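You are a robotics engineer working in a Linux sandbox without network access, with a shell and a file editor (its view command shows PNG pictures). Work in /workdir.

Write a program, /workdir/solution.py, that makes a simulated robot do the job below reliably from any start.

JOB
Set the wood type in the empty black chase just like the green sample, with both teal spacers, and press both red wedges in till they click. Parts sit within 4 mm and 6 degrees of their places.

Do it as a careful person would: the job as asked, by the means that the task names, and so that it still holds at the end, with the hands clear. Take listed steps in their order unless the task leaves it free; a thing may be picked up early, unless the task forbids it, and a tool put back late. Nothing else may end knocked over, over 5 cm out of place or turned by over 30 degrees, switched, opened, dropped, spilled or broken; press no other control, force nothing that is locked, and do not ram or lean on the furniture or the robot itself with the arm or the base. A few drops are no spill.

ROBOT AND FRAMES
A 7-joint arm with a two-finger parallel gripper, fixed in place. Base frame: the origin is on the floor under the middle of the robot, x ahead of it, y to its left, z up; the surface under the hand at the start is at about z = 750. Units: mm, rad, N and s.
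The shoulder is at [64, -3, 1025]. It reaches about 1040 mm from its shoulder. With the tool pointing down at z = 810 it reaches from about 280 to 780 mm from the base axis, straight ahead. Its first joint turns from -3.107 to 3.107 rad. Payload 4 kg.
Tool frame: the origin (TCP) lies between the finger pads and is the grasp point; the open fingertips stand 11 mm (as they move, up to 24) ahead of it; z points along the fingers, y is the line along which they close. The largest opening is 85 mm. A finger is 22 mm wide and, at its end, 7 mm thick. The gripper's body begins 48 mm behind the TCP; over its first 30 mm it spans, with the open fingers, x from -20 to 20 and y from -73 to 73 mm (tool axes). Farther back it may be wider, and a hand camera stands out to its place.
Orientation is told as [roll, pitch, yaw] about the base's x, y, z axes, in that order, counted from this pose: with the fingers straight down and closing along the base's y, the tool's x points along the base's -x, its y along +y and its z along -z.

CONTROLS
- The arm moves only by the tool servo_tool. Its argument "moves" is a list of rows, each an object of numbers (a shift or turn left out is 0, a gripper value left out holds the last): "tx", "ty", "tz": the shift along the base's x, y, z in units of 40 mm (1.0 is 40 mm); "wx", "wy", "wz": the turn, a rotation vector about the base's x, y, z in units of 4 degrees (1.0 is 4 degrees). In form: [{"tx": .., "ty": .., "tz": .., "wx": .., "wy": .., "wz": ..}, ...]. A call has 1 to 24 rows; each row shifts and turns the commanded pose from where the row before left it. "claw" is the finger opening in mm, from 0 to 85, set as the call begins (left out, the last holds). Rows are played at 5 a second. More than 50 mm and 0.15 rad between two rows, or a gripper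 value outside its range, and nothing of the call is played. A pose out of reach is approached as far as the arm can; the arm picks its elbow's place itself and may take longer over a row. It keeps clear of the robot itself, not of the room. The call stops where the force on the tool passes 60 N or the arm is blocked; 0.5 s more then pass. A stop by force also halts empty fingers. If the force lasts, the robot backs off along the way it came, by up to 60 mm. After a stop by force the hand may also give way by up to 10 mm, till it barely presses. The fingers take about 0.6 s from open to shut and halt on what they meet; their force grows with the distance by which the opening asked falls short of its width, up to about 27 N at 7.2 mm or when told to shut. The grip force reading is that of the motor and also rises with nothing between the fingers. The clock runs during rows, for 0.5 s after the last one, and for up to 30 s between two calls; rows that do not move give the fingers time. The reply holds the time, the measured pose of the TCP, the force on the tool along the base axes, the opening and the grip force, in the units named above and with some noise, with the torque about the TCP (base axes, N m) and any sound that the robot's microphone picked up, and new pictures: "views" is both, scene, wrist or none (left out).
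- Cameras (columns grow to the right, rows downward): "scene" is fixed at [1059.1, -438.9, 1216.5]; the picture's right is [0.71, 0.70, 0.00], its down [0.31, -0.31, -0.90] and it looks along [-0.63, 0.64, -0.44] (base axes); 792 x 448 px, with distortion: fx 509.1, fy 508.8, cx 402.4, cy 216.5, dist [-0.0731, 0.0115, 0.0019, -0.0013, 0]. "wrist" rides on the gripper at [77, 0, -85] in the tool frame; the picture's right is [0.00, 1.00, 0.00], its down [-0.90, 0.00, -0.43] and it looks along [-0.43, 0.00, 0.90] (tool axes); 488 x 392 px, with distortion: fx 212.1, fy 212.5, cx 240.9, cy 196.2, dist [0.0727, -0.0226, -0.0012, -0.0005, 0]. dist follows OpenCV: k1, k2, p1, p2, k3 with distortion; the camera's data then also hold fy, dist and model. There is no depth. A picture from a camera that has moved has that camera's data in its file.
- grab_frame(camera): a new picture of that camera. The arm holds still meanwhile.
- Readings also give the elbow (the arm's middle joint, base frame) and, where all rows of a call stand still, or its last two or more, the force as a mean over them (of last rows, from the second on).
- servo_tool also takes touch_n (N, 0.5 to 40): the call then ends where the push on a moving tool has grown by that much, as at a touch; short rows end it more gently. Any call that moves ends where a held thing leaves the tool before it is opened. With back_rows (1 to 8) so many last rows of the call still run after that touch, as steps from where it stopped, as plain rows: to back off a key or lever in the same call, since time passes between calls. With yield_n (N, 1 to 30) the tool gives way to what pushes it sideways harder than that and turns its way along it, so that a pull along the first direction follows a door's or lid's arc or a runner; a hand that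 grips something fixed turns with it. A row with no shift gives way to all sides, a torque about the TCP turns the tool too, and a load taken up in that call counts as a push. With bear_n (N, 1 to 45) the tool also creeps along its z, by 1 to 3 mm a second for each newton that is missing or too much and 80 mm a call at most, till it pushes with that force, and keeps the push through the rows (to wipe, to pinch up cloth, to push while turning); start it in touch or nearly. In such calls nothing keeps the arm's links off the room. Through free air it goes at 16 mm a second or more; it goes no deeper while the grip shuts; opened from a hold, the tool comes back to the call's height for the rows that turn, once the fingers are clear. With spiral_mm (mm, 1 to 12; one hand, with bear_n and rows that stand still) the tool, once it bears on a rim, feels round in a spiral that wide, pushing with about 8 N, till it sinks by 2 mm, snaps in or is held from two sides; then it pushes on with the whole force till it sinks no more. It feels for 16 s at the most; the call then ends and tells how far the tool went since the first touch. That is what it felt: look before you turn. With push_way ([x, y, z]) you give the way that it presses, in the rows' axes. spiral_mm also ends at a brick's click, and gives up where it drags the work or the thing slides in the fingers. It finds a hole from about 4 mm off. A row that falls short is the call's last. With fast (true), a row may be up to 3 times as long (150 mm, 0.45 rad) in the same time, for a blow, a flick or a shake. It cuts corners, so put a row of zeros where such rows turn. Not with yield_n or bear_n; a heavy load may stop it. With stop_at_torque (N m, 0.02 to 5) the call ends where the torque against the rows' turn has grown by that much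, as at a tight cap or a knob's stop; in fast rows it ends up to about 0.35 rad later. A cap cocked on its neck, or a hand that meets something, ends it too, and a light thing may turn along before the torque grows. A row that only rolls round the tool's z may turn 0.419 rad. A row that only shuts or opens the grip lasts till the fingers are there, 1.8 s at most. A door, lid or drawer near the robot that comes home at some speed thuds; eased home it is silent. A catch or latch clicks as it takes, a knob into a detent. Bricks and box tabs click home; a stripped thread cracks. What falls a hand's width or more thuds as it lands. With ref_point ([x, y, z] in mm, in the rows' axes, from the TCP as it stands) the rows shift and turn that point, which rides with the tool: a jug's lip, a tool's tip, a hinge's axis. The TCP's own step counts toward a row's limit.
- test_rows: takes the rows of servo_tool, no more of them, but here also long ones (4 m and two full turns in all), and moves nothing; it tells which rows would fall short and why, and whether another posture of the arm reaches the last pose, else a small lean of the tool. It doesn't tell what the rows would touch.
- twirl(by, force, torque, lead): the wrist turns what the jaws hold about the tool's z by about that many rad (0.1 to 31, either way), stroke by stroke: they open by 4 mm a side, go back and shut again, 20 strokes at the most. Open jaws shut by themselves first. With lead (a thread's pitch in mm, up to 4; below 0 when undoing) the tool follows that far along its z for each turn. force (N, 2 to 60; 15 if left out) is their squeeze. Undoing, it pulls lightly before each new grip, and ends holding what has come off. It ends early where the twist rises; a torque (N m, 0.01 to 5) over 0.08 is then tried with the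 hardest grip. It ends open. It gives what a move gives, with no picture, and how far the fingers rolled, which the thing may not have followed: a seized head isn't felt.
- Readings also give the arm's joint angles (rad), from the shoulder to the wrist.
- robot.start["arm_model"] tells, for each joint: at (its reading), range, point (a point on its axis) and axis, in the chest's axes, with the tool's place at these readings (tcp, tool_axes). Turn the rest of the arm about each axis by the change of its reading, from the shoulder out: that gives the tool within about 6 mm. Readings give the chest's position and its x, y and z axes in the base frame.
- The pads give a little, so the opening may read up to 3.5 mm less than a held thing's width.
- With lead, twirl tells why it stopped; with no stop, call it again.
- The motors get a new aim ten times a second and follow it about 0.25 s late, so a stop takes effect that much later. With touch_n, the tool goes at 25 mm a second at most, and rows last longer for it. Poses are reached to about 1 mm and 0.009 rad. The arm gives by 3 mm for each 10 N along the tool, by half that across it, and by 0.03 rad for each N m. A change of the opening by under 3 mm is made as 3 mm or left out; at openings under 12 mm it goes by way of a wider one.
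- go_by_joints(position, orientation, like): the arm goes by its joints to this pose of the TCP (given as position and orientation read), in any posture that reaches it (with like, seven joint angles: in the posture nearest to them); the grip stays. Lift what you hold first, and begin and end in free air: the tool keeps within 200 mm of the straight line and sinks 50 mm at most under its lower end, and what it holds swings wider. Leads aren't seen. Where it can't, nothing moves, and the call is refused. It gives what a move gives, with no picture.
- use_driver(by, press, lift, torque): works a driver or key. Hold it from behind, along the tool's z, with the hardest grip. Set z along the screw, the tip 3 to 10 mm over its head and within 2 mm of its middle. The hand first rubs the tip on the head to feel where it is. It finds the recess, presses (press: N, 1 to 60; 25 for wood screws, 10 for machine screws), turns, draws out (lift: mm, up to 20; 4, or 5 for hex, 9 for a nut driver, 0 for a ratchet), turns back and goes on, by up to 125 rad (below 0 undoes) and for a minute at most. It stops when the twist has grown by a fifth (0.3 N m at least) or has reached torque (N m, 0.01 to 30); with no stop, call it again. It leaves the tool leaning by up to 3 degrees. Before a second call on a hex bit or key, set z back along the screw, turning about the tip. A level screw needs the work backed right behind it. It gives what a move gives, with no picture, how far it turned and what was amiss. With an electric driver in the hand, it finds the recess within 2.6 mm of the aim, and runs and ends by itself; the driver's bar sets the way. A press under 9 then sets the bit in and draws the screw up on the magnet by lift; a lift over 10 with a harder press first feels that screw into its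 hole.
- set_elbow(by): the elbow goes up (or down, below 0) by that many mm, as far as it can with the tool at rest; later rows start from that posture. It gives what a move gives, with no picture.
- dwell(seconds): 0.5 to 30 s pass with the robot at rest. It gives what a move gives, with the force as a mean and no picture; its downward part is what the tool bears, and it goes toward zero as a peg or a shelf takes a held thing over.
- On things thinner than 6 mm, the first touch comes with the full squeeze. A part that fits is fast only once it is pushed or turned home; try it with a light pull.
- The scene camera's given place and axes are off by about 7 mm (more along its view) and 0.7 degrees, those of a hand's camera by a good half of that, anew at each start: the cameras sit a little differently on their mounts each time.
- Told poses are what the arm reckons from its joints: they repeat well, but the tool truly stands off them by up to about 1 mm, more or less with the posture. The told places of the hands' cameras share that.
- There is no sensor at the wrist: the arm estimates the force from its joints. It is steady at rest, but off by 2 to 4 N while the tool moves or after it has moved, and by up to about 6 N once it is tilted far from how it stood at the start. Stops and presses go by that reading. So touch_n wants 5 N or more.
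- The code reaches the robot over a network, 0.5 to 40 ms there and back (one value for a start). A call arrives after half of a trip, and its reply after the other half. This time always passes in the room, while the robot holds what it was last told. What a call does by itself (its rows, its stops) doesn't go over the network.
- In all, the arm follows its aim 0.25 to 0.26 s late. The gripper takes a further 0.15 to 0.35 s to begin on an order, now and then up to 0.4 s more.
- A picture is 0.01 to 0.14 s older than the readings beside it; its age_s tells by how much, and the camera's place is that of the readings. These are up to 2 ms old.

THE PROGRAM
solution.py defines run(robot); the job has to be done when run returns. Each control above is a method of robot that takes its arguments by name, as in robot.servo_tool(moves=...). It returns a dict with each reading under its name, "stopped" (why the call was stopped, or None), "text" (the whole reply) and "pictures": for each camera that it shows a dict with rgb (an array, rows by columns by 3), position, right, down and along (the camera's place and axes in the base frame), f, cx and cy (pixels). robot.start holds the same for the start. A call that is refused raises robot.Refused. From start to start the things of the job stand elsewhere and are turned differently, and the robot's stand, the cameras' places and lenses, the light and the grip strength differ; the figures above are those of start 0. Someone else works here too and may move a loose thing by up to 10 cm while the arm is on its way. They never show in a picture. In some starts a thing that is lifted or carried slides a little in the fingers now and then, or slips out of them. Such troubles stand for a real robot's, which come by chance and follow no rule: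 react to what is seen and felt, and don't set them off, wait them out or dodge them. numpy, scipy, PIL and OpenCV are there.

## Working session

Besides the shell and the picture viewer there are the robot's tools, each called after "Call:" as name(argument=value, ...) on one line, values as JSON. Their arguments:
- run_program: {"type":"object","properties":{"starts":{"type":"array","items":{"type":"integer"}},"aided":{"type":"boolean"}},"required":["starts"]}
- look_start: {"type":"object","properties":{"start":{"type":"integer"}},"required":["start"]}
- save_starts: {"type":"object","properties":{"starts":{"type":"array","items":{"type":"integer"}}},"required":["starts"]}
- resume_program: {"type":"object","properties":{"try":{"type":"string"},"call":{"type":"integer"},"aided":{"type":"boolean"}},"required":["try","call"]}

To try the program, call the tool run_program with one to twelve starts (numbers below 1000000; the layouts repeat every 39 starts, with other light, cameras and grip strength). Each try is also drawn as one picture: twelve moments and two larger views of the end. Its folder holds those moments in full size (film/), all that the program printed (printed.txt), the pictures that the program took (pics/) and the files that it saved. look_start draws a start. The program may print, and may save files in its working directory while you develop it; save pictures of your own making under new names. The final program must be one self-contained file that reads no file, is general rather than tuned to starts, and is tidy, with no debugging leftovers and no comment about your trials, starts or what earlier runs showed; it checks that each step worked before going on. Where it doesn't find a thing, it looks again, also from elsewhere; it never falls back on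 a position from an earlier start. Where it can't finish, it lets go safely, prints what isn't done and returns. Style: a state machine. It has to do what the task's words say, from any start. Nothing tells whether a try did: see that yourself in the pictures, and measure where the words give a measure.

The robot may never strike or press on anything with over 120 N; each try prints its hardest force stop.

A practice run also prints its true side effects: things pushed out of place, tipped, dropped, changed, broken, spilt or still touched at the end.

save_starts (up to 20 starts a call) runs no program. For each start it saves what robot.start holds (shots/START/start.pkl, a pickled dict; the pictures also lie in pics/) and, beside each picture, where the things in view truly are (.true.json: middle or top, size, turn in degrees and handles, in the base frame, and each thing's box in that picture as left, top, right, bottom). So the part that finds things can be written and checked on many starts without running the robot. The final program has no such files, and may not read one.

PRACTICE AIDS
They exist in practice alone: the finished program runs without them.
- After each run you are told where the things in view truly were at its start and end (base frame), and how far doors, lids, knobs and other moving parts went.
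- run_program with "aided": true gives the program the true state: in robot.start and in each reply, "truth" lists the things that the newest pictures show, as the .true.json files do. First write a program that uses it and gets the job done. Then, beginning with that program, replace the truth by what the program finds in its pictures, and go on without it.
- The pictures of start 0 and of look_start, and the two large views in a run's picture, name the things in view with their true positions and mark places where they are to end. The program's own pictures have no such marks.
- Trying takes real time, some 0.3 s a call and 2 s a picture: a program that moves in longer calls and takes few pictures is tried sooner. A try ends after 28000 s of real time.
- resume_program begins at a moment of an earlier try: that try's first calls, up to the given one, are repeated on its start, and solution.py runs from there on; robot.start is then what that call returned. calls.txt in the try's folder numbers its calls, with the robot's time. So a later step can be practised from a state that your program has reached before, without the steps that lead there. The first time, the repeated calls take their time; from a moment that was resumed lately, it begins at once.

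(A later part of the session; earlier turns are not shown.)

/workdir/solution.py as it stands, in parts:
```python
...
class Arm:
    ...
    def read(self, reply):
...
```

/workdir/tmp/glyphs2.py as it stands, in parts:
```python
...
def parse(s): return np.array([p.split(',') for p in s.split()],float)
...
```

Call:
run_program(starts=[158,159,160,161,162,163,164,165,166,167,168,169])

```text
start 158: the program ran to its end; ended at 771 s after 364 calls; force stops 0; side effects: none; picture: runs/028_start158/film.png
truly, at the start (base frame, mm): black chase middle [574.0, 278.0, 758.0], turned -63.0 degrees; letter d block middle [486.0, 422.0, 762.0], turned -34.0 degrees; letter g block middle [361.0, 368.0, 762.0], turned -29.0 degrees; letter s block middle [285.0, 518.0, 762.0], turned -111.0 degrees; letter a block middle [300.0, 388.0, 762.0], turned -132.0 degrees; letter n block middle [194.0, 613.0, 762.0], turned 4.0 degrees; letter e block middle [415.0, 237.0, 762.0], turned 170.0 degrees; letter r block middle [206.0, 436.0, 762.0], turned -152.0 degrees; spacing block middle [845.0, 156.0, 760.0], turned 130.0 degrees; spacing stick middle [713.0, -26.0, 760.0], turned 108.0 degrees; red wedge middle [475.0, 194.0, 756.0], turned 145.0 degrees; red wedge middle [750.0, 136.0, 756.0], turned -173.0 degrees; green sample chase middle [868.0, -2.0, 776.0], turned -45.0 degrees
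truly, at the end (base frame, mm): black chase middle [574.0, 278.0, 758.0], turned -63.0 degrees; letter d block middle [580.0, 299.0, 767.0], turned -63.0 degrees; letter g block middle [619.0, 222.0, 767.0], turned -63.0 degrees; letter s block middle [545.0, 367.0, 767.0], turned -63.0 degrees; letter a block middle [605.0, 249.0, 767.0], turned -63.0 degrees; letter n block middle [557.0, 343.0, 767.0], turned -63.0 degrees; letter e block middle [569.0, 320.0, 767.0], turned -63.0 degrees; letter r block middle [592.0, 275.0, 767.0], turned -63.0 degrees; spacing block middle [629.0, 200.0, 765.0], turned 117.0 degrees; spacing stick middle [562.0, 271.0, 765.0], turned 117.0 degrees; red wedge middle [574.0, 216.0, 767.0], turned -62.0 degrees; red wedge middle [525.0, 314.0, 767.0], turned -63.0 degrees; red flat brush middle [724.0, 357.0, 758.0], turned -41.0 degrees; wooden paste brush middle [558.0, 502.0, 758.0], turned -43.0 degrees; cream cover board middle [788.0, 417.0, 754.0], turned -42.0 degrees; grey cover board middle [668.0, 527.0, 754.0], turned -42.0 degrees
truly, parts that move: punch lever turns from 0 (shut) to 13 (open) degrees: -0 at the start, -0 to -0 on the way, -0 at the end
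Done.

start 159: the program ran to its end; ended at 700 s after 339 calls; force stops 0; side effects: none; picture: runs/028_start159/film.png
truly, at the start (base frame, mm): black chase middle [617.0, 310.0, 758.0], turned -45.0 degrees; letter d block middle [254.0, 587.0, 762.0], turned -116.0 degrees; letter g block middle [445.0, 564.0, 762.0], turned -16.0 degrees; letter s block middle [509.0, 483.0, 762.0], turned 146.0 degrees; letter a block middle [745.0, 325.0, 762.0], turned -99.0 degrees; letter n block middle [431.0, 408.0, 762.0], turned 13.0 degrees; letter e block middle [385.0, 623.0, 762.0], turned -79.0 degrees; letter r block middle [408.0, 506.0, 762.0], turned -102.0 degrees; spacing block middle [481.0, 310.0, 760.0], turned 22.0 degrees; spacing stick middle [749.0, 28.0, 760.0], turned -39.0 degrees; red wedge middle [716.0, 180.0, 756.0], turned 36.0 degrees; red wedge middle [635.0, 151.0, 756.0], turned 179.0 degrees; wooden paste brush middle [629.0, 502.0, 758.0], turned -43.0 degrees
truly, at the end (base frame, mm): black chase middle [617.0, 310.0, 758.0], turned -45.0 degrees; letter d block middle [615.0, 331.0, 767.0], turned -45.0 degrees; letter g block middle [676.0, 271.0, 767.0], turned -45.0 degrees; letter s block middle [560.0, 385.0, 767.0], turned -45.0 degrees; letter a block middle [655.0, 292.0, 767.0], turned -45.0 degrees; letter n block middle [579.0, 366.0, 767.0], turned -45.0 degrees; letter e block middle [598.0, 348.0, 767.0], turned -45.0 degrees; letter r block middle [634.0, 312.0, 767.0], turned -45.0 degrees; spacing block middle [693.0, 254.0, 765.0], turned 135.0 degrees; spacing stick middle [607.0, 300.0, 765.0], turned -45.0 degrees; red wedge middle [636.0, 251.0, 767.0], turned -44.0 degrees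; red wedge middle [558.0, 329.0, 767.0], turned -45.0 degrees; red flat brush middle [795.0, 357.0, 758.0], turned -41.0 degrees; wooden paste brush middle [629.0, 502.0, 758.0], turned -43.0 degrees; cream cover board middle [859.0, 416.0, 754.0], turned -42.0 degrees; grey cover board middle [739.0, 527.0, 754.0], turned -42.0 degrees
Done.

start 160: the program ran to its end; ended at 760 s after 363 calls; force stops 0; side effects: none; picture: runs/028_start160/film.png
truly, at the start (base frame, mm): black chase middle [491.0, 314.0, 758.0], turned 170.0 degrees; letter d block middle [401.0, 519.0, 762.0], turned 128.0 degrees; letter g block middle [382.0, 449.0, 762.0], turned -60.0 degrees; letter s block middle [327.0, 392.0, 762.0], turned 89.0 degrees; letter a block middle [279.0, 571.0, 762.0], turned -178.0 degrees; letter n block middle [190.0, 624.0, 762.0], turned -16.0 degrees; letter e block middle [331.0, 652.0, 764.0], turned 119.0 degrees; letter r block middle [240.0, 396.0, 762.0], turned -51.0 degrees; spacing block middle [664.0, 213.0, 760.0], turned 178.0 degrees; spacing stick middle [693.0, -11.0, 760.0], turned -67.0 degrees; red wedge middle [771.0, 149.0, 756.0], turned 45.0 degrees; red wedge middle [611.0, 150.0, 756.0], turned 44.0 degrees; wooden paste brush middle [558.0, 502.0, 758.0], turned -43.0 degrees; red flat brush middle [724.0, 357.0, 758.0], turned -41.0 degrees
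truly, at the end (base frame, mm): black chase middle [491.0, 314.0, 758.0], turned 169.0 degrees; letter d block middle [505.0, 297.0, 767.0], turned 169.0 degrees; letter g block middle [420.0, 313.0, 767.0], turned 169.0 degrees; letter s block middle [581.0, 283.0, 767.0], turned 169.0 degrees; letter a block middle [450.0, 308.0, 767.0], turned 169.0 degrees; letter n block middle [554.0, 288.0, 767.0], turned 170.0 degrees; letter e block middle [529.0, 293.0, 767.0], turned 169.0 degrees; letter r block middle [479.0, 302.0, 767.0], turned 169.0 degrees; spacing block middle [396.0, 318.0, 765.0], turned 170.0 degrees; spacing stick middle [494.0, 328.0, 765.0], turned -11.0 degrees; red wedge middle [442.0, 352.0, 767.0], turned -11.0 degrees; red wedge middle [551.0, 332.0, 767.0], turned -11.0 degrees; wooden paste brush middle [558.0, 502.0, 758.0], turned -43.0 degrees; red flat brush middle [724.0, 357.0, 758.0], turned -41.0 degrees; grey cover board middle [668.0, 527.0, 754.0], turned -42.0 degrees; paste dish middle [558.0, 615.0, 762.0], turned -45.0 degrees
truly, parts that move: punch lever turns from 0 (shut) to 13 (open) degrees: -0 at the start, -0 to -0 on the way, -0 at the end
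grip: the jaws did not get the D
Done.

start 161: the program ran to its end; ended at 703 s after 341 calls; force stops 0; side effects: none; picture: runs/028_start161/film.png
truly, at the start (base frame, mm): black chase middle [580.0, 264.0, 758.0], turned -46.0 degrees; letter d block middle [362.0, 362.0, 762.0], turned -63.0 degrees; letter g block middle [455.0, 199.0, 762.0], turned 103.0 degrees; letter s block middle [349.0, 586.0, 762.0], turned 55.0 degrees; letter a block middle [182.0, 474.0, 762.0], turned 55.0 degrees; letter n block middle [456.0, 449.0, 762.0], turned 156.0 degrees; letter e block middle [253.0, 533.0, 762.0], turned 134.0 degrees; letter r block middle [418.0, 505.0, 762.0], turned 108.0 degrees; spacing block middle [703.0, 285.0, 760.0], turned -171.0 degrees; spacing stick middle [671.0, -24.0, 760.0], turned 147.0 degrees; red wedge middle [746.0, 176.0, 756.0], turned -133.0 degrees; red wedge middle [567.0, 84.0, 756.0], turned 170.0 degrees; blue glued book block middle [136.0, 646.0, 786.0], turned 48.0 degrees; rust glued book block middle [134.0, 644.0, 762.0], turned 45.0 degrees; rubber stamp middle [290.0, 707.0, 789.0], turned -45.0 degrees; bone folder middle [466.0, 609.0, 756.0], turned -37.0 degrees
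truly, at the end (base frame, mm): black chase middle [580.0, 264.0, 758.0], turned -46.0 degrees; letter d block middle [579.0, 285.0, 767.0], turned -46.0 degrees; letter g block middle [639.0, 224.0, 767.0], turned -46.0 degrees; letter s block middle [525.0, 340.0, 767.0], turned -46.0 degrees; letter a block middle [618.0, 246.0, 767.0], turned -46.0 degrees; letter n block middle [544.0, 321.0, 767.0], turned -46.0 degrees; letter e block middle [562.0, 303.0, 767.0], turned -46.0 degrees; letter r block middle [598.0, 266.0, 767.0], turned -46.0 degrees; spacing block middle [656.0, 207.0, 765.0], turned -46.0 degrees; spacing stick middle [570.0, 254.0, 765.0], turned -46.0 degrees; red wedge middle [599.0, 205.0, 767.0], turned -45.0 degrees; red wedge middle [522.0, 284.0, 767.0], turned -45.0 degrees; red flat brush middle [759.0, 322.0, 758.0], turned -41.0 degrees; wooden paste brush middle [593.0, 467.0, 758.0], turned -43.0 degrees; cream cover board middle [824.0, 381.0, 754.0], turned -42.0 degrees; grey cover board middle [703.0, 492.0, 754.0], turned -42.0 degrees
Done.

start 162: the program ran to its end; ended at 870 s after 408 calls; force stops 0; side effects: none; picture: runs/028_start162/film.png
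truly, at the start (base frame, mm): black chase middle [609.0, 264.0, 758.0], turned -23.0 degrees; letter d block middle [460.0, 466.0, 762.0], turned -15.0 degrees; letter g block middle [290.0, 518.0, 762.0], turned 91.0 degrees; letter s block middle [485.0, 204.0, 762.0], turned -156.0 degrees; letter a block middle [254.0, 423.0, 762.0], turned -175.0 degrees; letter n block middle [461.0, 376.0, 762.0], turned -47.0 degrees; letter e block middle [349.0, 469.0, 762.0], turned -165.0 degrees; letter r block middle [531.0, 121.0, 762.0], turned -170.0 degrees; spacing block middle [656.0, -52.0, 760.0], turned -128.0 degrees; spacing stick middle [731.0, -59.0, 760.0], turned -53.0 degrees; red wedge middle [771.0, 103.0, 756.0], turned -116.0 degrees; red wedge middle [713.0, 130.0, 756.0], turned 69.0 degrees
truly, at the end (base frame, mm): black chase middle [609.0, 264.0, 758.0], turned -23.0 degrees; letter d block middle [600.0, 283.0, 767.0], turned -23.0 degrees; letter g block middle [680.0, 248.0, 767.0], turned -23.0 degrees; letter s block middle [529.0, 313.0, 767.0], turned -23.0 degrees; letter a block middle [652.0, 261.0, 767.0], turned -23.0 degrees; letter n block middle [554.0, 303.0, 767.0], turned -23.0 degrees; letter e block middle [578.0, 293.0, 767.0], turned -23.0 degrees; letter r block middle [624.0, 272.0, 767.0], turned -23.0 degrees; spacing block middle [703.0, 239.0, 765.0], turned -23.0 degrees; spacing stick middle [604.0, 251.0, 765.0], turned 157.0 degrees; red wedge middle [649.0, 216.0, 767.0], turned -22.0 degrees; red wedge middle [548.0, 260.0, 767.0], turned -24.0 degrees; wooden paste brush middle [629.0, 431.0, 758.0], turned -43.0 degrees; red flat brush middle [795.0, 286.0, 758.0], turned -41.0 degrees; grey cover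 board middle [739.0, 456.0, 754.0], turned -42.0 degrees; paste dish middle [629.0, 545.0, 762.0], turned -45.0 degrees
truly, parts that move: right table drawer slides from 0 (shut) to 320 (open) mm: 0 at the start, 0 to 0 on the way, 0 at the end
carry: the arm did not get there (stopped in row 15: the held thing left the tool; the commanded pose is now the measured one)
Done.

start 163: the program ran to its end; ended at 793 s after 381 calls; force stops 0; side effects: none; picture: runs/028_start163/film.png
truly, at the start (base frame, mm): black chase middle [584.0, 241.0, 758.0], turned -166.0 degrees; letter d block middle [405.0, 412.0, 762.0], turned 69.0 degrees; letter g block middle [439.0, 468.0, 762.0], turned -133.0 degrees; letter s block middle [483.0, 115.0, 762.0], turned 52.0 degrees; letter a block middle [342.0, 322.0, 762.0], turned -132.0 degrees; letter n block middle [422.0, 604.0, 764.0], turned -145.0 degrees; letter e block middle [305.0, 482.0, 762.0], turned 52.0 degrees; letter r block middle [403.0, 266.0, 762.0], turned -117.0 degrees; spacing block middle [751.0, 116.0, 760.0], turned -106.0 degrees; spacing stick middle [724.0, -27.0, 760.0], turned 131.0 degrees; red wedge middle [753.0, 207.0, 756.0], turned 34.0 degrees; red wedge middle [713.0, 59.0, 756.0], turned -68.0 degrees
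truly, at the end (base frame, mm): black chase middle [584.0, 241.0, 758.0], turned -166.0 degrees; letter d block middle [603.0, 232.0, 767.0], turned -166.0 degrees; letter g block middle [520.0, 211.0, 767.0], turned -166.0 degrees; letter s block middle [678.0, 251.0, 767.0], turned -166.0 degrees; letter a block middle [549.0, 218.0, 767.0], turned -166.0 degrees; letter n block middle [652.0, 244.0, 767.0], turned -166.0 degrees; letter e block middle [627.0, 238.0, 767.0], turned -166.0 degrees; letter r block middle [577.0, 225.0, 767.0], turned -166.0 degrees; spacing block middle [497.0, 205.0, 765.0], turned -166.0 degrees; spacing stick middle [580.0, 255.0, 765.0], turned -166.0 degrees; red wedge middle [631.0, 282.0, 767.0], turned -166.0 degrees; red wedge middle [524.0, 255.0, 767.0], turned -166.0 degrees; wooden paste brush middle [647.0, 439.0, 758.0], turned -44.0 degrees; bone folder middle [521.0, 583.0, 756.0], turned -38.0 degrees; paste dish middle [649.0, 553.0, 762.0], turned -46.0 degrees; red flat brush middle [811.0, 292.0, 758.0], turned -42.0 degrees
Done.

start 164: the program ran to its end; ended at 767 s after 363 calls; force stops 0; side effects: none; picture: runs/028_start164/film.png
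truly, at the start (base frame, mm): black chase middle [609.0, 282.0, 758.0], turned -41.0 degrees; letter d block middle [456.0, 548.0, 763.0], turned 107.0 degrees; letter g block middle [475.0, 405.0, 762.0], turned 115.0 degrees; letter s block middle [521.0, 195.0, 762.0], turned 137.0 degrees; letter a block middle [324.0, 343.0, 762.0], turned 115.0 degrees; letter n block middle [197.0, 614.0, 762.0], turned -94.0 degrees; letter e block middle [440.0, 299.0, 762.0], turned -161.0 degrees; letter r block middle [254.0, 440.0, 762.0], turned 10.0 degrees; spacing block middle [826.0, 169.0, 760.0], turned 36.0 degrees; spacing stick middle [694.0, -32.0, 760.0], turned -42.0 degrees; red wedge middle [595.0, 70.0, 756.0], turned -131.0 degrees; red wedge middle [712.0, 33.0, 756.0], turned -16.0 degrees
truly, at the end (base frame, mm): black chase middle [609.0, 282.0, 758.0], turned -41.0 degrees; letter d block middle [606.0, 304.0, 767.0], turned -41.0 degrees; letter g block middle [671.0, 247.0, 767.0], turned -41.0 degrees; letter s block middle [547.0, 354.0, 767.0], turned -41.0 degrees; letter a block middle [648.0, 267.0, 767.0], turned -41.0 degrees; letter n block middle [568.0, 336.0, 767.0], turned -41.0 degrees; letter e block middle [587.0, 319.0, 767.0], turned -41.0 degrees; letter r block middle [626.0, 286.0, 767.0], turned -41.0 degrees; spacing block middle [689.0, 232.0, 765.0], turned -41.0 degrees; spacing stick middle [600.0, 271.0, 765.0], turned -41.0 degrees; red wedge middle [632.0, 225.0, 767.0], turned -41.0 degrees; red wedge middle [549.0, 297.0, 767.0], turned -41.0 degrees; red flat brush middle [744.0, 366.0, 758.0], turned -40.0 degrees; wooden paste brush middle [577.0, 509.0, 758.0], turned -42.0 degrees; cream cover board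 middle [808.0, 426.0, 754.0], turned -41.0 degrees; green sample chase middle [868.0, -2.0, 776.0], turned -45.0 degrees
truly, parts that move: punch lever turns from 0 (shut) to 13 (open) degrees: -0 at the start, -0 to -0 on the way, -0 at the end
insert: the G lies badly in the jaws
insert: the G lies badly in the jaws
Done.

start 165: the program ran to its end; ended at 850 s after 402 calls; force stops 0; side effects: none; picture: runs/028_start165/film.png
truly, at the start (base frame, mm): black chase middle [532.0, 244.0, 758.0], turned -39.0 degrees; letter d block middle [356.0, 433.0, 762.0], turned 126.0 degrees; letter g block middle [173.0, 439.0, 762.0], turned 62.0 degrees; letter s block middle [524.0, 387.0, 762.0], turned 57.0 degrees; letter a block middle [249.0, 387.0, 762.0], turned 112.0 degrees; letter n block middle [372.0, 321.0, 762.0], turned -131.0 degrees; letter e block middle [440.0, 449.0, 762.0], turned 162.0 degrees; letter r block middle [412.0, 366.0, 762.0], turned -74.0 degrees; spacing block middle [699.0, 120.0, 760.0], turned -6.0 degrees; spacing stick middle [711.0, -114.0, 760.0], turned 144.0 degrees; red wedge middle [638.0, 58.0, 756.0], turned -103.0 degrees; red wedge middle [717.0, 211.0, 756.0], turned -165.0 degrees; wooden paste brush middle [558.0, 431.0, 758.0], turned -43.0 degrees; red flat brush middle [724.0, 286.0, 758.0], turned -41.0 degrees; grey cover board middle [668.0, 456.0, 754.0], turned -42.0 degrees; paste dish middle [558.0, 545.0, 762.0], turned -45.0 degrees
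truly, at the end (base frame, mm): black chase middle [532.0, 244.0, 758.0], turned -39.0 degrees; letter d block middle [528.0, 265.0, 767.0], turned -39.0 degrees; letter g block middle [596.0, 211.0, 767.0], turned -39.0 degrees; letter s block middle [468.0, 313.0, 767.0], turned -39.0 degrees; letter a block middle [572.0, 230.0, 767.0], turned -39.0 degrees; letter n block middle [489.0, 296.0, 767.0], turned -39.0 degrees; letter e block middle [509.0, 280.0, 767.0], turned -39.0 degrees; letter r block middle [549.0, 248.0, 767.0], turned -39.0 degrees; spacing block middle [615.0, 196.0, 765.0], turned 141.0 degrees; spacing stick middle [524.0, 233.0, 765.0], turned -38.0 degrees; red wedge middle [558.0, 188.0, 767.0], turned -38.0 degrees; red wedge middle [472.0, 256.0, 767.0], turned -38.0 degrees; wooden paste brush middle [558.0, 431.0, 758.0], turned -43.0 degrees; red flat brush middle [724.0, 286.0, 758.0], turned -41.0 degrees; grey cover board middle [668.0, 456.0, 754.0], turned -42.0 degrees; paste dish middle [558.0, 545.0, 762.0], turned -45.0 degrees
truly, parts that move: right table drawer slides from 0 (shut) to 320 (open) mm: 0 at the start, 0 to 0 on the way, 0 at the end; left table drawer slides from 0 (shut) to 320 (open) mm: 0 at the start, 0 to 0 on the way, 0 at the end
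carry: the arm did not get there (stopped in row 16: the held thing left the tool; the commanded pose is now the measured one)
Done.

start 166: the program ran to its end; ended at 833 s after 385 calls; force stops 0; side effects: none; picture: runs/028_start166/film.png
truly, at the start (base frame, mm): black chase middle [678.0, 198.0, 758.0], turned -39.0 degrees; letter d block middle [480.0, 219.0, 762.0], turned 30.0 degrees; letter g block middle [476.0, 364.0, 762.0], turned -135.0 degrees; letter s block middle [507.0, 136.0, 762.0], turned 162.0 degrees; letter a block middle [349.0, 518.0, 762.0], turned -156.0 degrees; letter n block middle [268.0, 397.0, 762.0], turned 168.0 degrees; letter e block middle [525.0, 287.0, 762.0], turned 145.0 degrees; letter r block middle [426.0, 325.0, 762.0], turned 63.0 degrees; spacing block middle [558.0, 87.0, 760.0], turned 32.0 degrees; spacing stick middle [698.0, -27.0, 760.0], turned -55.0 degrees; red wedge middle [758.0, 42.0, 756.0], turned 153.0 degrees; red wedge middle [598.0, 123.0, 756.0], turned 171.0 degrees
truly, at the end (base frame, mm): black chase middle [678.0, 198.0, 758.0], turned -39.0 degrees; letter d block middle [674.0, 219.0, 767.0], turned -39.0 degrees; letter g block middle [741.0, 165.0, 767.0], turned -39.0 degrees; letter s block middle [615.0, 268.0, 767.0], turned -39.0 degrees; letter a block middle [717.0, 184.0, 767.0], turned -39.0 degrees; letter n block middle [635.0, 251.0, 767.0], turned -39.0 degrees; letter e block middle [655.0, 235.0, 767.0], turned -39.0 degrees; letter r block middle [695.0, 202.0, 767.0], turned -39.0 degrees; spacing block middle [760.0, 149.0, 765.0], turned 141.0 degrees; spacing stick middle [669.0, 188.0, 765.0], turned -39.0 degrees; red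 wedge middle [703.0, 142.0, 767.0], turned -39.0 degrees; red wedge middle [618.0, 211.0, 767.0], turned 141.0 degrees; red flat brush middle [830.0, 251.0, 758.0], turned -41.0 degrees; wooden paste brush middle [664.0, 396.0, 758.0], turned -43.0 degrees; cream cover board middle [894.0, 311.0, 754.0], turned -42.0 degrees; grey cover board middle [774.0, 421.0, 754.0], turned -42.0 degrees
grip: the jaws did not get the G
Done.

start 167: the program ran to its end; ended at 689 s after 334 calls; force stops 0; side effects: none; picture: runs/028_start167/film.png
truly, at the start (base frame, mm): black chase middle [566.0, 302.0, 758.0], turned -135.0 degrees; letter d block middle [247.0, 543.0, 762.0], turned 163.0 degrees; letter g block middle [317.0, 413.0, 762.0], turned -79.0 degrees; letter s block middle [358.0, 472.0, 762.0], turned -123.0 degrees; letter a block middle [419.0, 602.0, 762.0], turned -57.0 degrees; letter n block middle [555.0, 448.0, 762.0], turned -18.0 degrees; letter e block middle [468.0, 508.0, 762.0], turned 144.0 degrees; letter r block middle [404.0, 366.0, 762.0], turned -4.0 degrees; spacing block middle [654.0, 201.0, 760.0], turned -138.0 degrees; spacing stick middle [679.0, 77.0, 760.0], turned 151.0 degrees; red wedge middle [554.0, 165.0, 756.0], turned 37.0 degrees; red wedge middle [690.0, 245.0, 756.0], turned -45.0 degrees; green sample chase middle [903.0, 34.0, 776.0], turned -45.0 degrees
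truly, at the end (base frame, mm): black chase middle [566.0, 302.0, 758.0], turned -135.0 degrees; letter d block middle [588.0, 304.0, 767.0], turned -135.0 degrees; letter g block middle [526.0, 243.0, 767.0], turned -135.0 degrees; letter s block middle [642.0, 358.0, 767.0], turned -135.0 degrees; letter a block middle [548.0, 265.0, 767.0], turned -135.0 degrees; letter n block middle [623.0, 339.0, 767.0], turned -135.0 degrees; letter e block middle [605.0, 321.0, 767.0], turned -135.0 degrees; letter r block middle [569.0, 285.0, 767.0], turned -135.0 degrees; spacing block middle [510.0, 227.0, 765.0], turned -135.0 degrees; spacing stick middle [556.0, 312.0, 765.0], turned -135.0 degrees; red wedge middle [585.0, 361.0, 767.0], turned -136.0 degrees; red wedge middle [507.0, 284.0, 767.0], turned -136.0 degrees; wooden paste brush middle [593.0, 537.0, 758.0], turned -43.0 degrees; red flat brush middle [759.0, 392.0, 758.0], turned -41.0 degrees; grey cover board middle [703.0, 562.0, 754.0], turned -42.0 degrees; paste dish middle [594.0, 651.0, 762.0], turned -45.0 degrees
truly, parts that move: right table drawer slides from 0 (shut) to 320 (open) mm: 0 at the start, 0 to 0 on the way, 0 at the end
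Done.

start 168: the program ran to its end; ended at 829 s after 385 calls; force stops 0; side effects: none; picture: runs/028_start168/film.png
truly, at the start (base frame, mm): black chase middle [675.0, 297.0, 758.0], turned 130.0 degrees; letter d block middle [521.0, 441.0, 762.0], turned -113.0 degrees; letter g block middle [438.0, 558.0, 762.0], turned 174.0 degrees; letter s block middle [402.0, 369.0, 762.0], turned 56.0 degrees; letter a block middle [391.0, 477.0, 762.0], turned 46.0 degrees; letter n block middle [478.0, 362.0, 762.0], turned 40.0 degrees; letter e block middle [245.0, 511.0, 762.0], turned 103.0 degrees; letter r block middle [340.0, 560.0, 762.0], turned -85.0 degrees; spacing block middle [626.0, 163.0, 760.0], turned -152.0 degrees; spacing stick middle [759.0, 143.0, 760.0], turned -125.0 degrees; red wedge middle [720.0, 6.0, 756.0], turned 0.0 degrees; red wedge middle [556.0, 272.0, 756.0], turned 175.0 degrees
truly, at the end (base frame, mm): black chase middle [675.0, 297.0, 758.0], turned 130.0 degrees; letter d block middle [675.0, 275.0, 767.0], turned 130.0 degrees; letter g block middle [619.0, 341.0, 767.0], turned 130.0 degrees; letter s block middle [725.0, 216.0, 767.0], turned 130.0 degrees; letter a block middle [639.0, 318.0, 767.0], turned 130.0 degrees; letter n block middle [707.0, 237.0, 767.0], turned 130.0 degrees; letter e block middle [691.0, 257.0, 767.0], turned 130.0 degrees; letter r block middle [658.0, 295.0, 767.0], turned 130.0 degrees; spacing block middle [604.0, 359.0, 765.0], turned 130.0 degrees; spacing stick middle [686.0, 306.0, 765.0], turned -50.0 degrees; red wedge middle [732.0, 273.0, 767.0], turned 130.0 degrees; red wedge middle [661.0, 357.0, 767.0], turned -50.0 degrees; red flat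 brush middle [795.0, 357.0, 758.0], turned -41.0 degrees; cream cover board middle [859.0, 416.0, 754.0], turned -42.0 degrees; wooden paste brush middle [629.0, 502.0, 758.0], turned -43.0 degrees; green paint dish middle [955.0, 318.0, 762.0], turned -45.0 degrees
grip: the jaws did not get the D
Done.

start 169: the program ran to its end; ended at 989 s after 486 calls; force stops 0; side effects: none; picture: runs/028_start169/film.png
truly, at the start (base frame, mm): black chase middle [569.0, 233.0, 758.0], turned -43.0 degrees; letter d block middle [443.0, 389.0, 762.0], turned 24.0 degrees; letter g block middle [325.0, 487.0, 762.0], turned 51.0 degrees; letter s block middle [363.0, 401.0, 762.0], turned -13.0 degrees; letter a block middle [516.0, 116.0, 762.0], turned -16.0 degrees; letter n block middle [366.0, 282.0, 762.0], turned 90.0 degrees; letter e block middle [294.0, 418.0, 762.0], turned 62.0 degrees; letter r block middle [254.0, 515.0, 762.0], turned -61.0 degrees; spacing block middle [405.0, 177.0, 760.0], turned 11.0 degrees; spacing stick middle [655.0, -50.0, 760.0], turned -17.0 degrees; red wedge middle [432.0, 236.0, 756.0], turned -70.0 degrees; red wedge middle [744.0, 101.0, 756.0], turned 13.0 degrees; left table drawer middle [373.0, 444.0, 658.0], slid to 0.0 (shut 0.0, open 320.0); wooden paste brush middle [558.0, 431.0, 758.0], turned -43.0 degrees; bone folder middle [431.0, 573.0, 756.0], turned -37.0 degrees; blue glued book block middle [101.0, 610.0, 786.0], turned 48.0 degrees
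truly, at the end (base frame, mm): black chase middle [570.0, 233.0, 758.0], turned -43.0 degrees; letter d block middle [567.0, 254.0, 767.0], turned -43.0 degrees; letter g block middle [630.0, 195.0, 767.0], turned -43.0 degrees; letter s block middle [511.0, 307.0, 767.0], turned -43.0 degrees; letter a block middle [608.0, 216.0, 767.0], turned -43.0 degrees; letter n block middle [531.0, 288.0, 767.0], turned -43.0 degrees; letter e block middle [549.0, 271.0, 767.0], turned -43.0 degrees; letter r block middle [587.0, 236.0, 767.0], turned -43.0 degrees; spacing block middle [648.0, 179.0, 765.0], turned 137.0 degrees; spacing stick middle [560.0, 223.0, 765.0], turned -43.0 degrees; red wedge middle [591.0, 175.0, 767.0], turned -44.0 degrees; red wedge middle [510.0, 250.0, 767.0], turned -43.0 degrees; wooden paste brush middle [558.0, 431.0, 758.0], turned -43.0 degrees; red flat brush middle [724.0, 286.0, 758.0], turned -41.0 degrees; grey cover board middle [668.0, 456.0, 754.0], turned -42.0 degrees; cream cover board middle [788.0, 346.0, 754.0], turned -42.0 degrees
truly, parts that move: left table drawer slides from 0 (shut) to 320 (open) mm: 0 at the start, 0 to 0 on the way, 0 at the end; right table drawer slides from 0 (shut) to 320 (open) mm: 0 at the start, 0 to 0 on the way, 0 at the end; journal front cover turns from 90 (shut) to 0 (open) degrees: 88.7 at the start, 88.7 to 88.7 on the way, 88.7 at the end; cream journal page turns from 89 (shut) to 5 (open) degrees: 88.9 at the start, 88.9 to 88.9 on the way, 88.9 at the end
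grip: the jaws did not get the block
carry: the arm did not get there (stopped in row 7: the held thing left the tool; the commanded pose is now the measured one)
carry: the arm did not get there (stopped in row 6: the held thing left the tool; the commanded pose is now the measured one)
Done.
```

```bash
cd /workdir && ls runs | tail -15 && ls runs/028_start169 && wc solution.py && python -c "import ast;ast.parse(open('solution.py').read())" && grep -n -i "dbg\|open(" solution.py | head
```

```text
027_start155
027_start156
027_start157
028_start158
028_start159
028_start160
028_start161
028_start162
028_start163
028_start164
028_start165
028_start166
028_start167
028_start168
028_start169
calls.txt
film
film.png
pics
printed.txt
solution.py
 1876 10847 89941 solution.py
```

```bash
cd /workdir && for s in 158 159 160 161 162 163 164 165 166 167 168 169; do echo "== $s"; cat runs/028_start$s/printed.txt | tail -15; done
```

```text
== 158
Done.
== 159
Done.
== 160
grip: the jaws did not get the D
Done.
== 161
Done.
== 162
carry: the arm did not get there (stopped in row 15: the held thing left the tool; the commanded pose is now the measured one)
Done.
== 163
Done.
== 164
insert: the G lies badly in the jaws
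insert: the G lies badly in the jaws
Done.
== 165
carry: the arm did not get there (stopped in row 16: the held thing left the tool; the commanded pose is now the measured one)
Done.
== 166
grip: the jaws did not get the G
Done.
== 167
Done.
== 168
grip: the jaws did not get the D
Done.
== 169
grip: the jaws did not get the block
carry: the arm did not get there (stopped in row 7: the held thing left the tool; the commanded pose is now the measured one)
carry: the arm did not get there (stopped in row 6: the held thing left the tool; the commanded pose is now the measured one)
Done.
```

View /workdir/runs/028_start169/film.png

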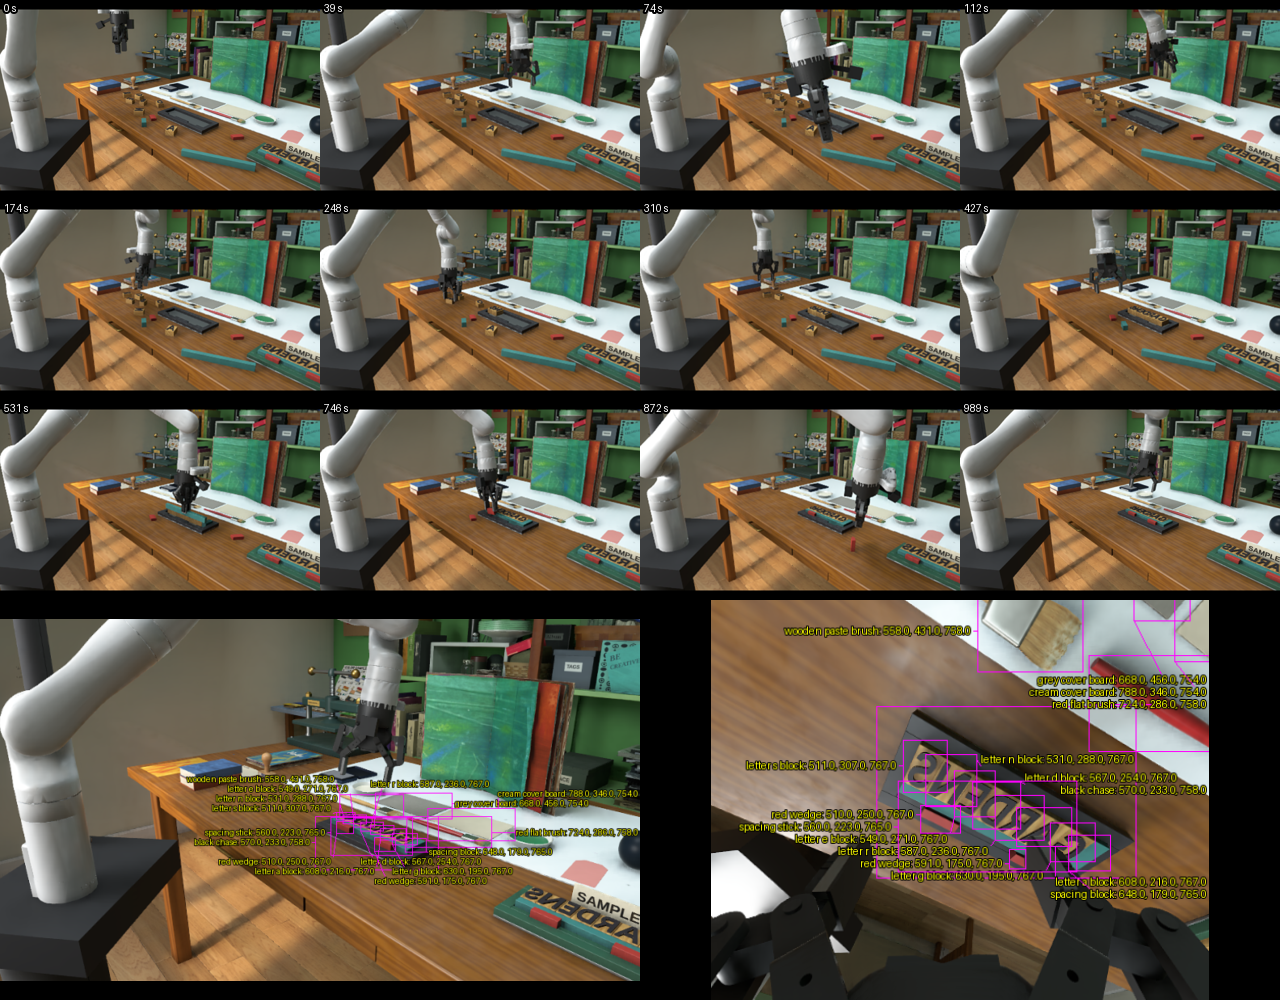

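```bash
cd /workdir && cmp solution.py runs/028_start169/solution.py && echo same; for s in 158 159 160 161 162 163 164 165 166 167 168 169; do echo -n "$s clicks: "; grep -c -i click runs/028_start$s/calls.txt; done; head -c 1500 runs/028_start169/calls.txt; echo; head -40 solution.py
```

```text
same
158 clicks: 0
159 clicks: 0
160 clicks: 0
161 clicks: 0
162 clicks: 0
163 clicks: 0
164 clicks: 0
165 clicks: 0
166 clicks: 0
167 clicks: 0
168 clicks: 0
169 clicks: 0
1 5.3 s servo_tool
2 6.9 s go_by_joints
3 11.2 s servo_tool
4 11.2 s grab_frame
5 13.3 s servo_tool
6 13.3 s grab_frame
7 15.4 s servo_tool
8 15.4 s grab_frame
9 17.6 s servo_tool
10 17.6 s grab_frame
11 19.7 s servo_tool
12 19.7 s grab_frame
13 21.8 s servo_tool
14 21.8 s grab_frame
15 24.1 s servo_tool
16 24.1 s grab_frame
17 26.4 s servo_tool
18 26.5 s grab_frame
19 28.8 s servo_tool
20 28.8 s grab_frame
21 31.1 s servo_tool
22 31.1 s grab_frame
23 38.8 s servo_tool
24 40.0 s servo_tool
25 41.3 s set_elbow
26 41.3 s grab_frame
27 44.6 s servo_tool
28 44.6 s grab_frame
29 48.6 s servo_tool
30 48.6 s grab_frame
31 50.7 s servo_tool
32 50.7 s grab_frame
33 54.8 s servo_tool
34 57.2 s set_elbow
35 57.2 s grab_frame
36 60.5 s servo_tool
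37 60.5 s grab_frame
38 74.2 s servo_tool
39 76.1 s servo_tool
40 76.1 s grab_frame
41 78.2 s servo_tool
42 78.2 s grab_frame
43 80.4 s servo_tool
44 80.4 s grab_frame
45 82.5 s servo_tool
46 82.5 s grab_frame
47 84.6 s servo_tool
48 84.6 s grab_frame
49 86.8 s servo_tool
50 86.8 s grab_frame
51 88.9 s servo_tool
52 88.9 s grab_frame
53 91.0 s servo_tool
54 91.0 s grab_frame
55 93.1 s servo_tool
56 93.1 s grab_frame
57 95.3 s servo_tool
58 95.3 s grab_frame
59 97.4 s servo_tool
60 97.4 s grab_frame
61 99.5 s servo_tool
62 99.5 s grab_frame
63 101.6 s servo_tool
64 101.6 s grab_frame
65 104.8 s servo_tool
66 104.8 s grab_frame
67 107.1 s servo_tool
68 107.1 s grab_frame
69 109.4 s servo_tool
70 109.4 s grab_frame
71 111.8 s servo_tool
72 111.8 s 
"""Set wood type in a chase after a sample, and lock it up with two wedges.

The hand camera finds every thing by fitting a model of its edges to the pictures. The order of
the type is read from the sample. Each part is looked at before it is gripped, in the jaws, and
in its place; one that has moved or fallen is searched for and, if need be, set upright again.
The class Job at the end is the state machine. Units are mm, rad and N; poses are 4 x 4 matrices.
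"""

import copy
from collections import namedtuple
from functools import cached_property, lru_cache
from itertools import islice, product

import cv2
import numpy as np
from numpy.linalg import inv, norm
from scipy import fft
from scipy.optimize import least_squares
from scipy.spatial import ConvexHull, cKDTree
from scipy.spatial.transform import Rotation


# ---------------------------------------------------------------- geometry

UP = np.array([0.0, 0.0, 1.0])


def turn(vector):
    """Rotation matrix, or a stack of them, of a rotation vector."""
    return Rotation.from_rotvec(vector).as_matrix()


def turn_vector(matrix):
    return Rotation.from_matrix(matrix).as_rotvec()


def frame(position=(0, 0, 0), rotation=None):
    pose = np.eye(4)
    pose[:3, 3] = position
    if rotation is not None:
```

```bash
cd /workdir && grep -n -i "click" solution.py; grep -n "def press" -A45 solution.py | head -120
```

```text
654:        self.clicked = any(word in str(reply.get("heard")) for word in ("snap", "click"))
1475:        self.clicked = set()
1491:        left += ["press a wedge home"] * (2 - len(self.clicked))
1781:            proud = part.kind == "wedge" and part not in self.clicked
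1812:        return self.finish if self.clicked and doubtful else self.choose
1817:        """Press a wedge with the shut fingers till it clicks."""
1819:                  if wedge not in self.clicked and wedge.presses < 3]
1832:            if self.arm.clicked or self.arm.force[2] > 42:
1835:        if self.arm.clicked:
1836:            self.clicked.add(wedge)
1838:        if wedge not in self.clicked:
1839:            raise Trouble("the wedge did not click")
1840:        return self.review if len(self.clicked) == 2 else self.press
1816:    def press(self):
1817-        """Press a wedge with the shut fingers till it clicks."""
1818-        wedges = [wedge for wedge in self.parts[-2:]
1819-                  if wedge not in self.clicked and wedge.presses < 3]
1820-        if not wedges:
1821-            return self.finish
1822-        wedge = wedges[0]
1823-        wedge.presses += 1
1824-        top = self.chase.pose @ wedge.goal @ shift(z=wedge.shape.size[2])
1825-        tools = [top @ spin(z=yaw) @ DOWN @ spin(y=lean)
1826-                 @ shift(z=-fingertip(0) - 11 * abs(np.sin(lean)))
1827-                 for lean in span(0.27, 0.09) for yaw in (0, np.pi)]
1828-        tool = min(tools, key=lambda tool: self.planner.strain(tool) + 4 * tilt(tool))
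1829-        self.arm.travel(shift(z=22) @ tool, self.planner.transit(), claw=0.0)
1830-        self.arm.feel(shift(z=-1) @ tool)
1831-        for _ in range(16):
1832-            if self.arm.clicked or self.arm.force[2] > 42:
1833-                break
1834-            self.arm.call([np.r_[-2 * UP, 0, 0, 0]])
1835-        if self.arm.clicked:
1836-            self.clicked.add(wedge)
1837-        self.arm.rise(self.planner.transit())
1838-        if wedge not in self.clicked:
1839-            raise Trouble("the wedge did not click")
1840-        return self.review if len(self.clicked) == 2 else self.press
1841-
1842-    # ---- when a step fails, and the end
1843-
1844-    def recover(self):
1845-        """Try once more with what the hand holds, then put it down; or look for what it lost."""
1846-        part = self.part
1847-        self.unsure = True
1848-        self.arm.set_gap(self.arm.aim)
1849-        if self.hold is not None:
1850-            self.held()
1851-            if self.arm.holding:
1852-                self.fumbles += 1
1853-                if self.fumbles > 1 or not self.plan.final:
1854-                    grasp = self.plan.grasp._replace(hold=self.hold)
1855-                    self.plan = self.planner.put_down(part, grasp) or self.plan
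1856-                return self.carry
1857-            self.hold = None
1858-            self.eyes.put(part, levelled(part.shape, part.pose, TABLE))
1859-        elif self.arm.holding:
1860-            self.arm.set_gap(min(85, self.arm.gap + 7))
1861-        self.arm.rise(self.planner.transit())
```

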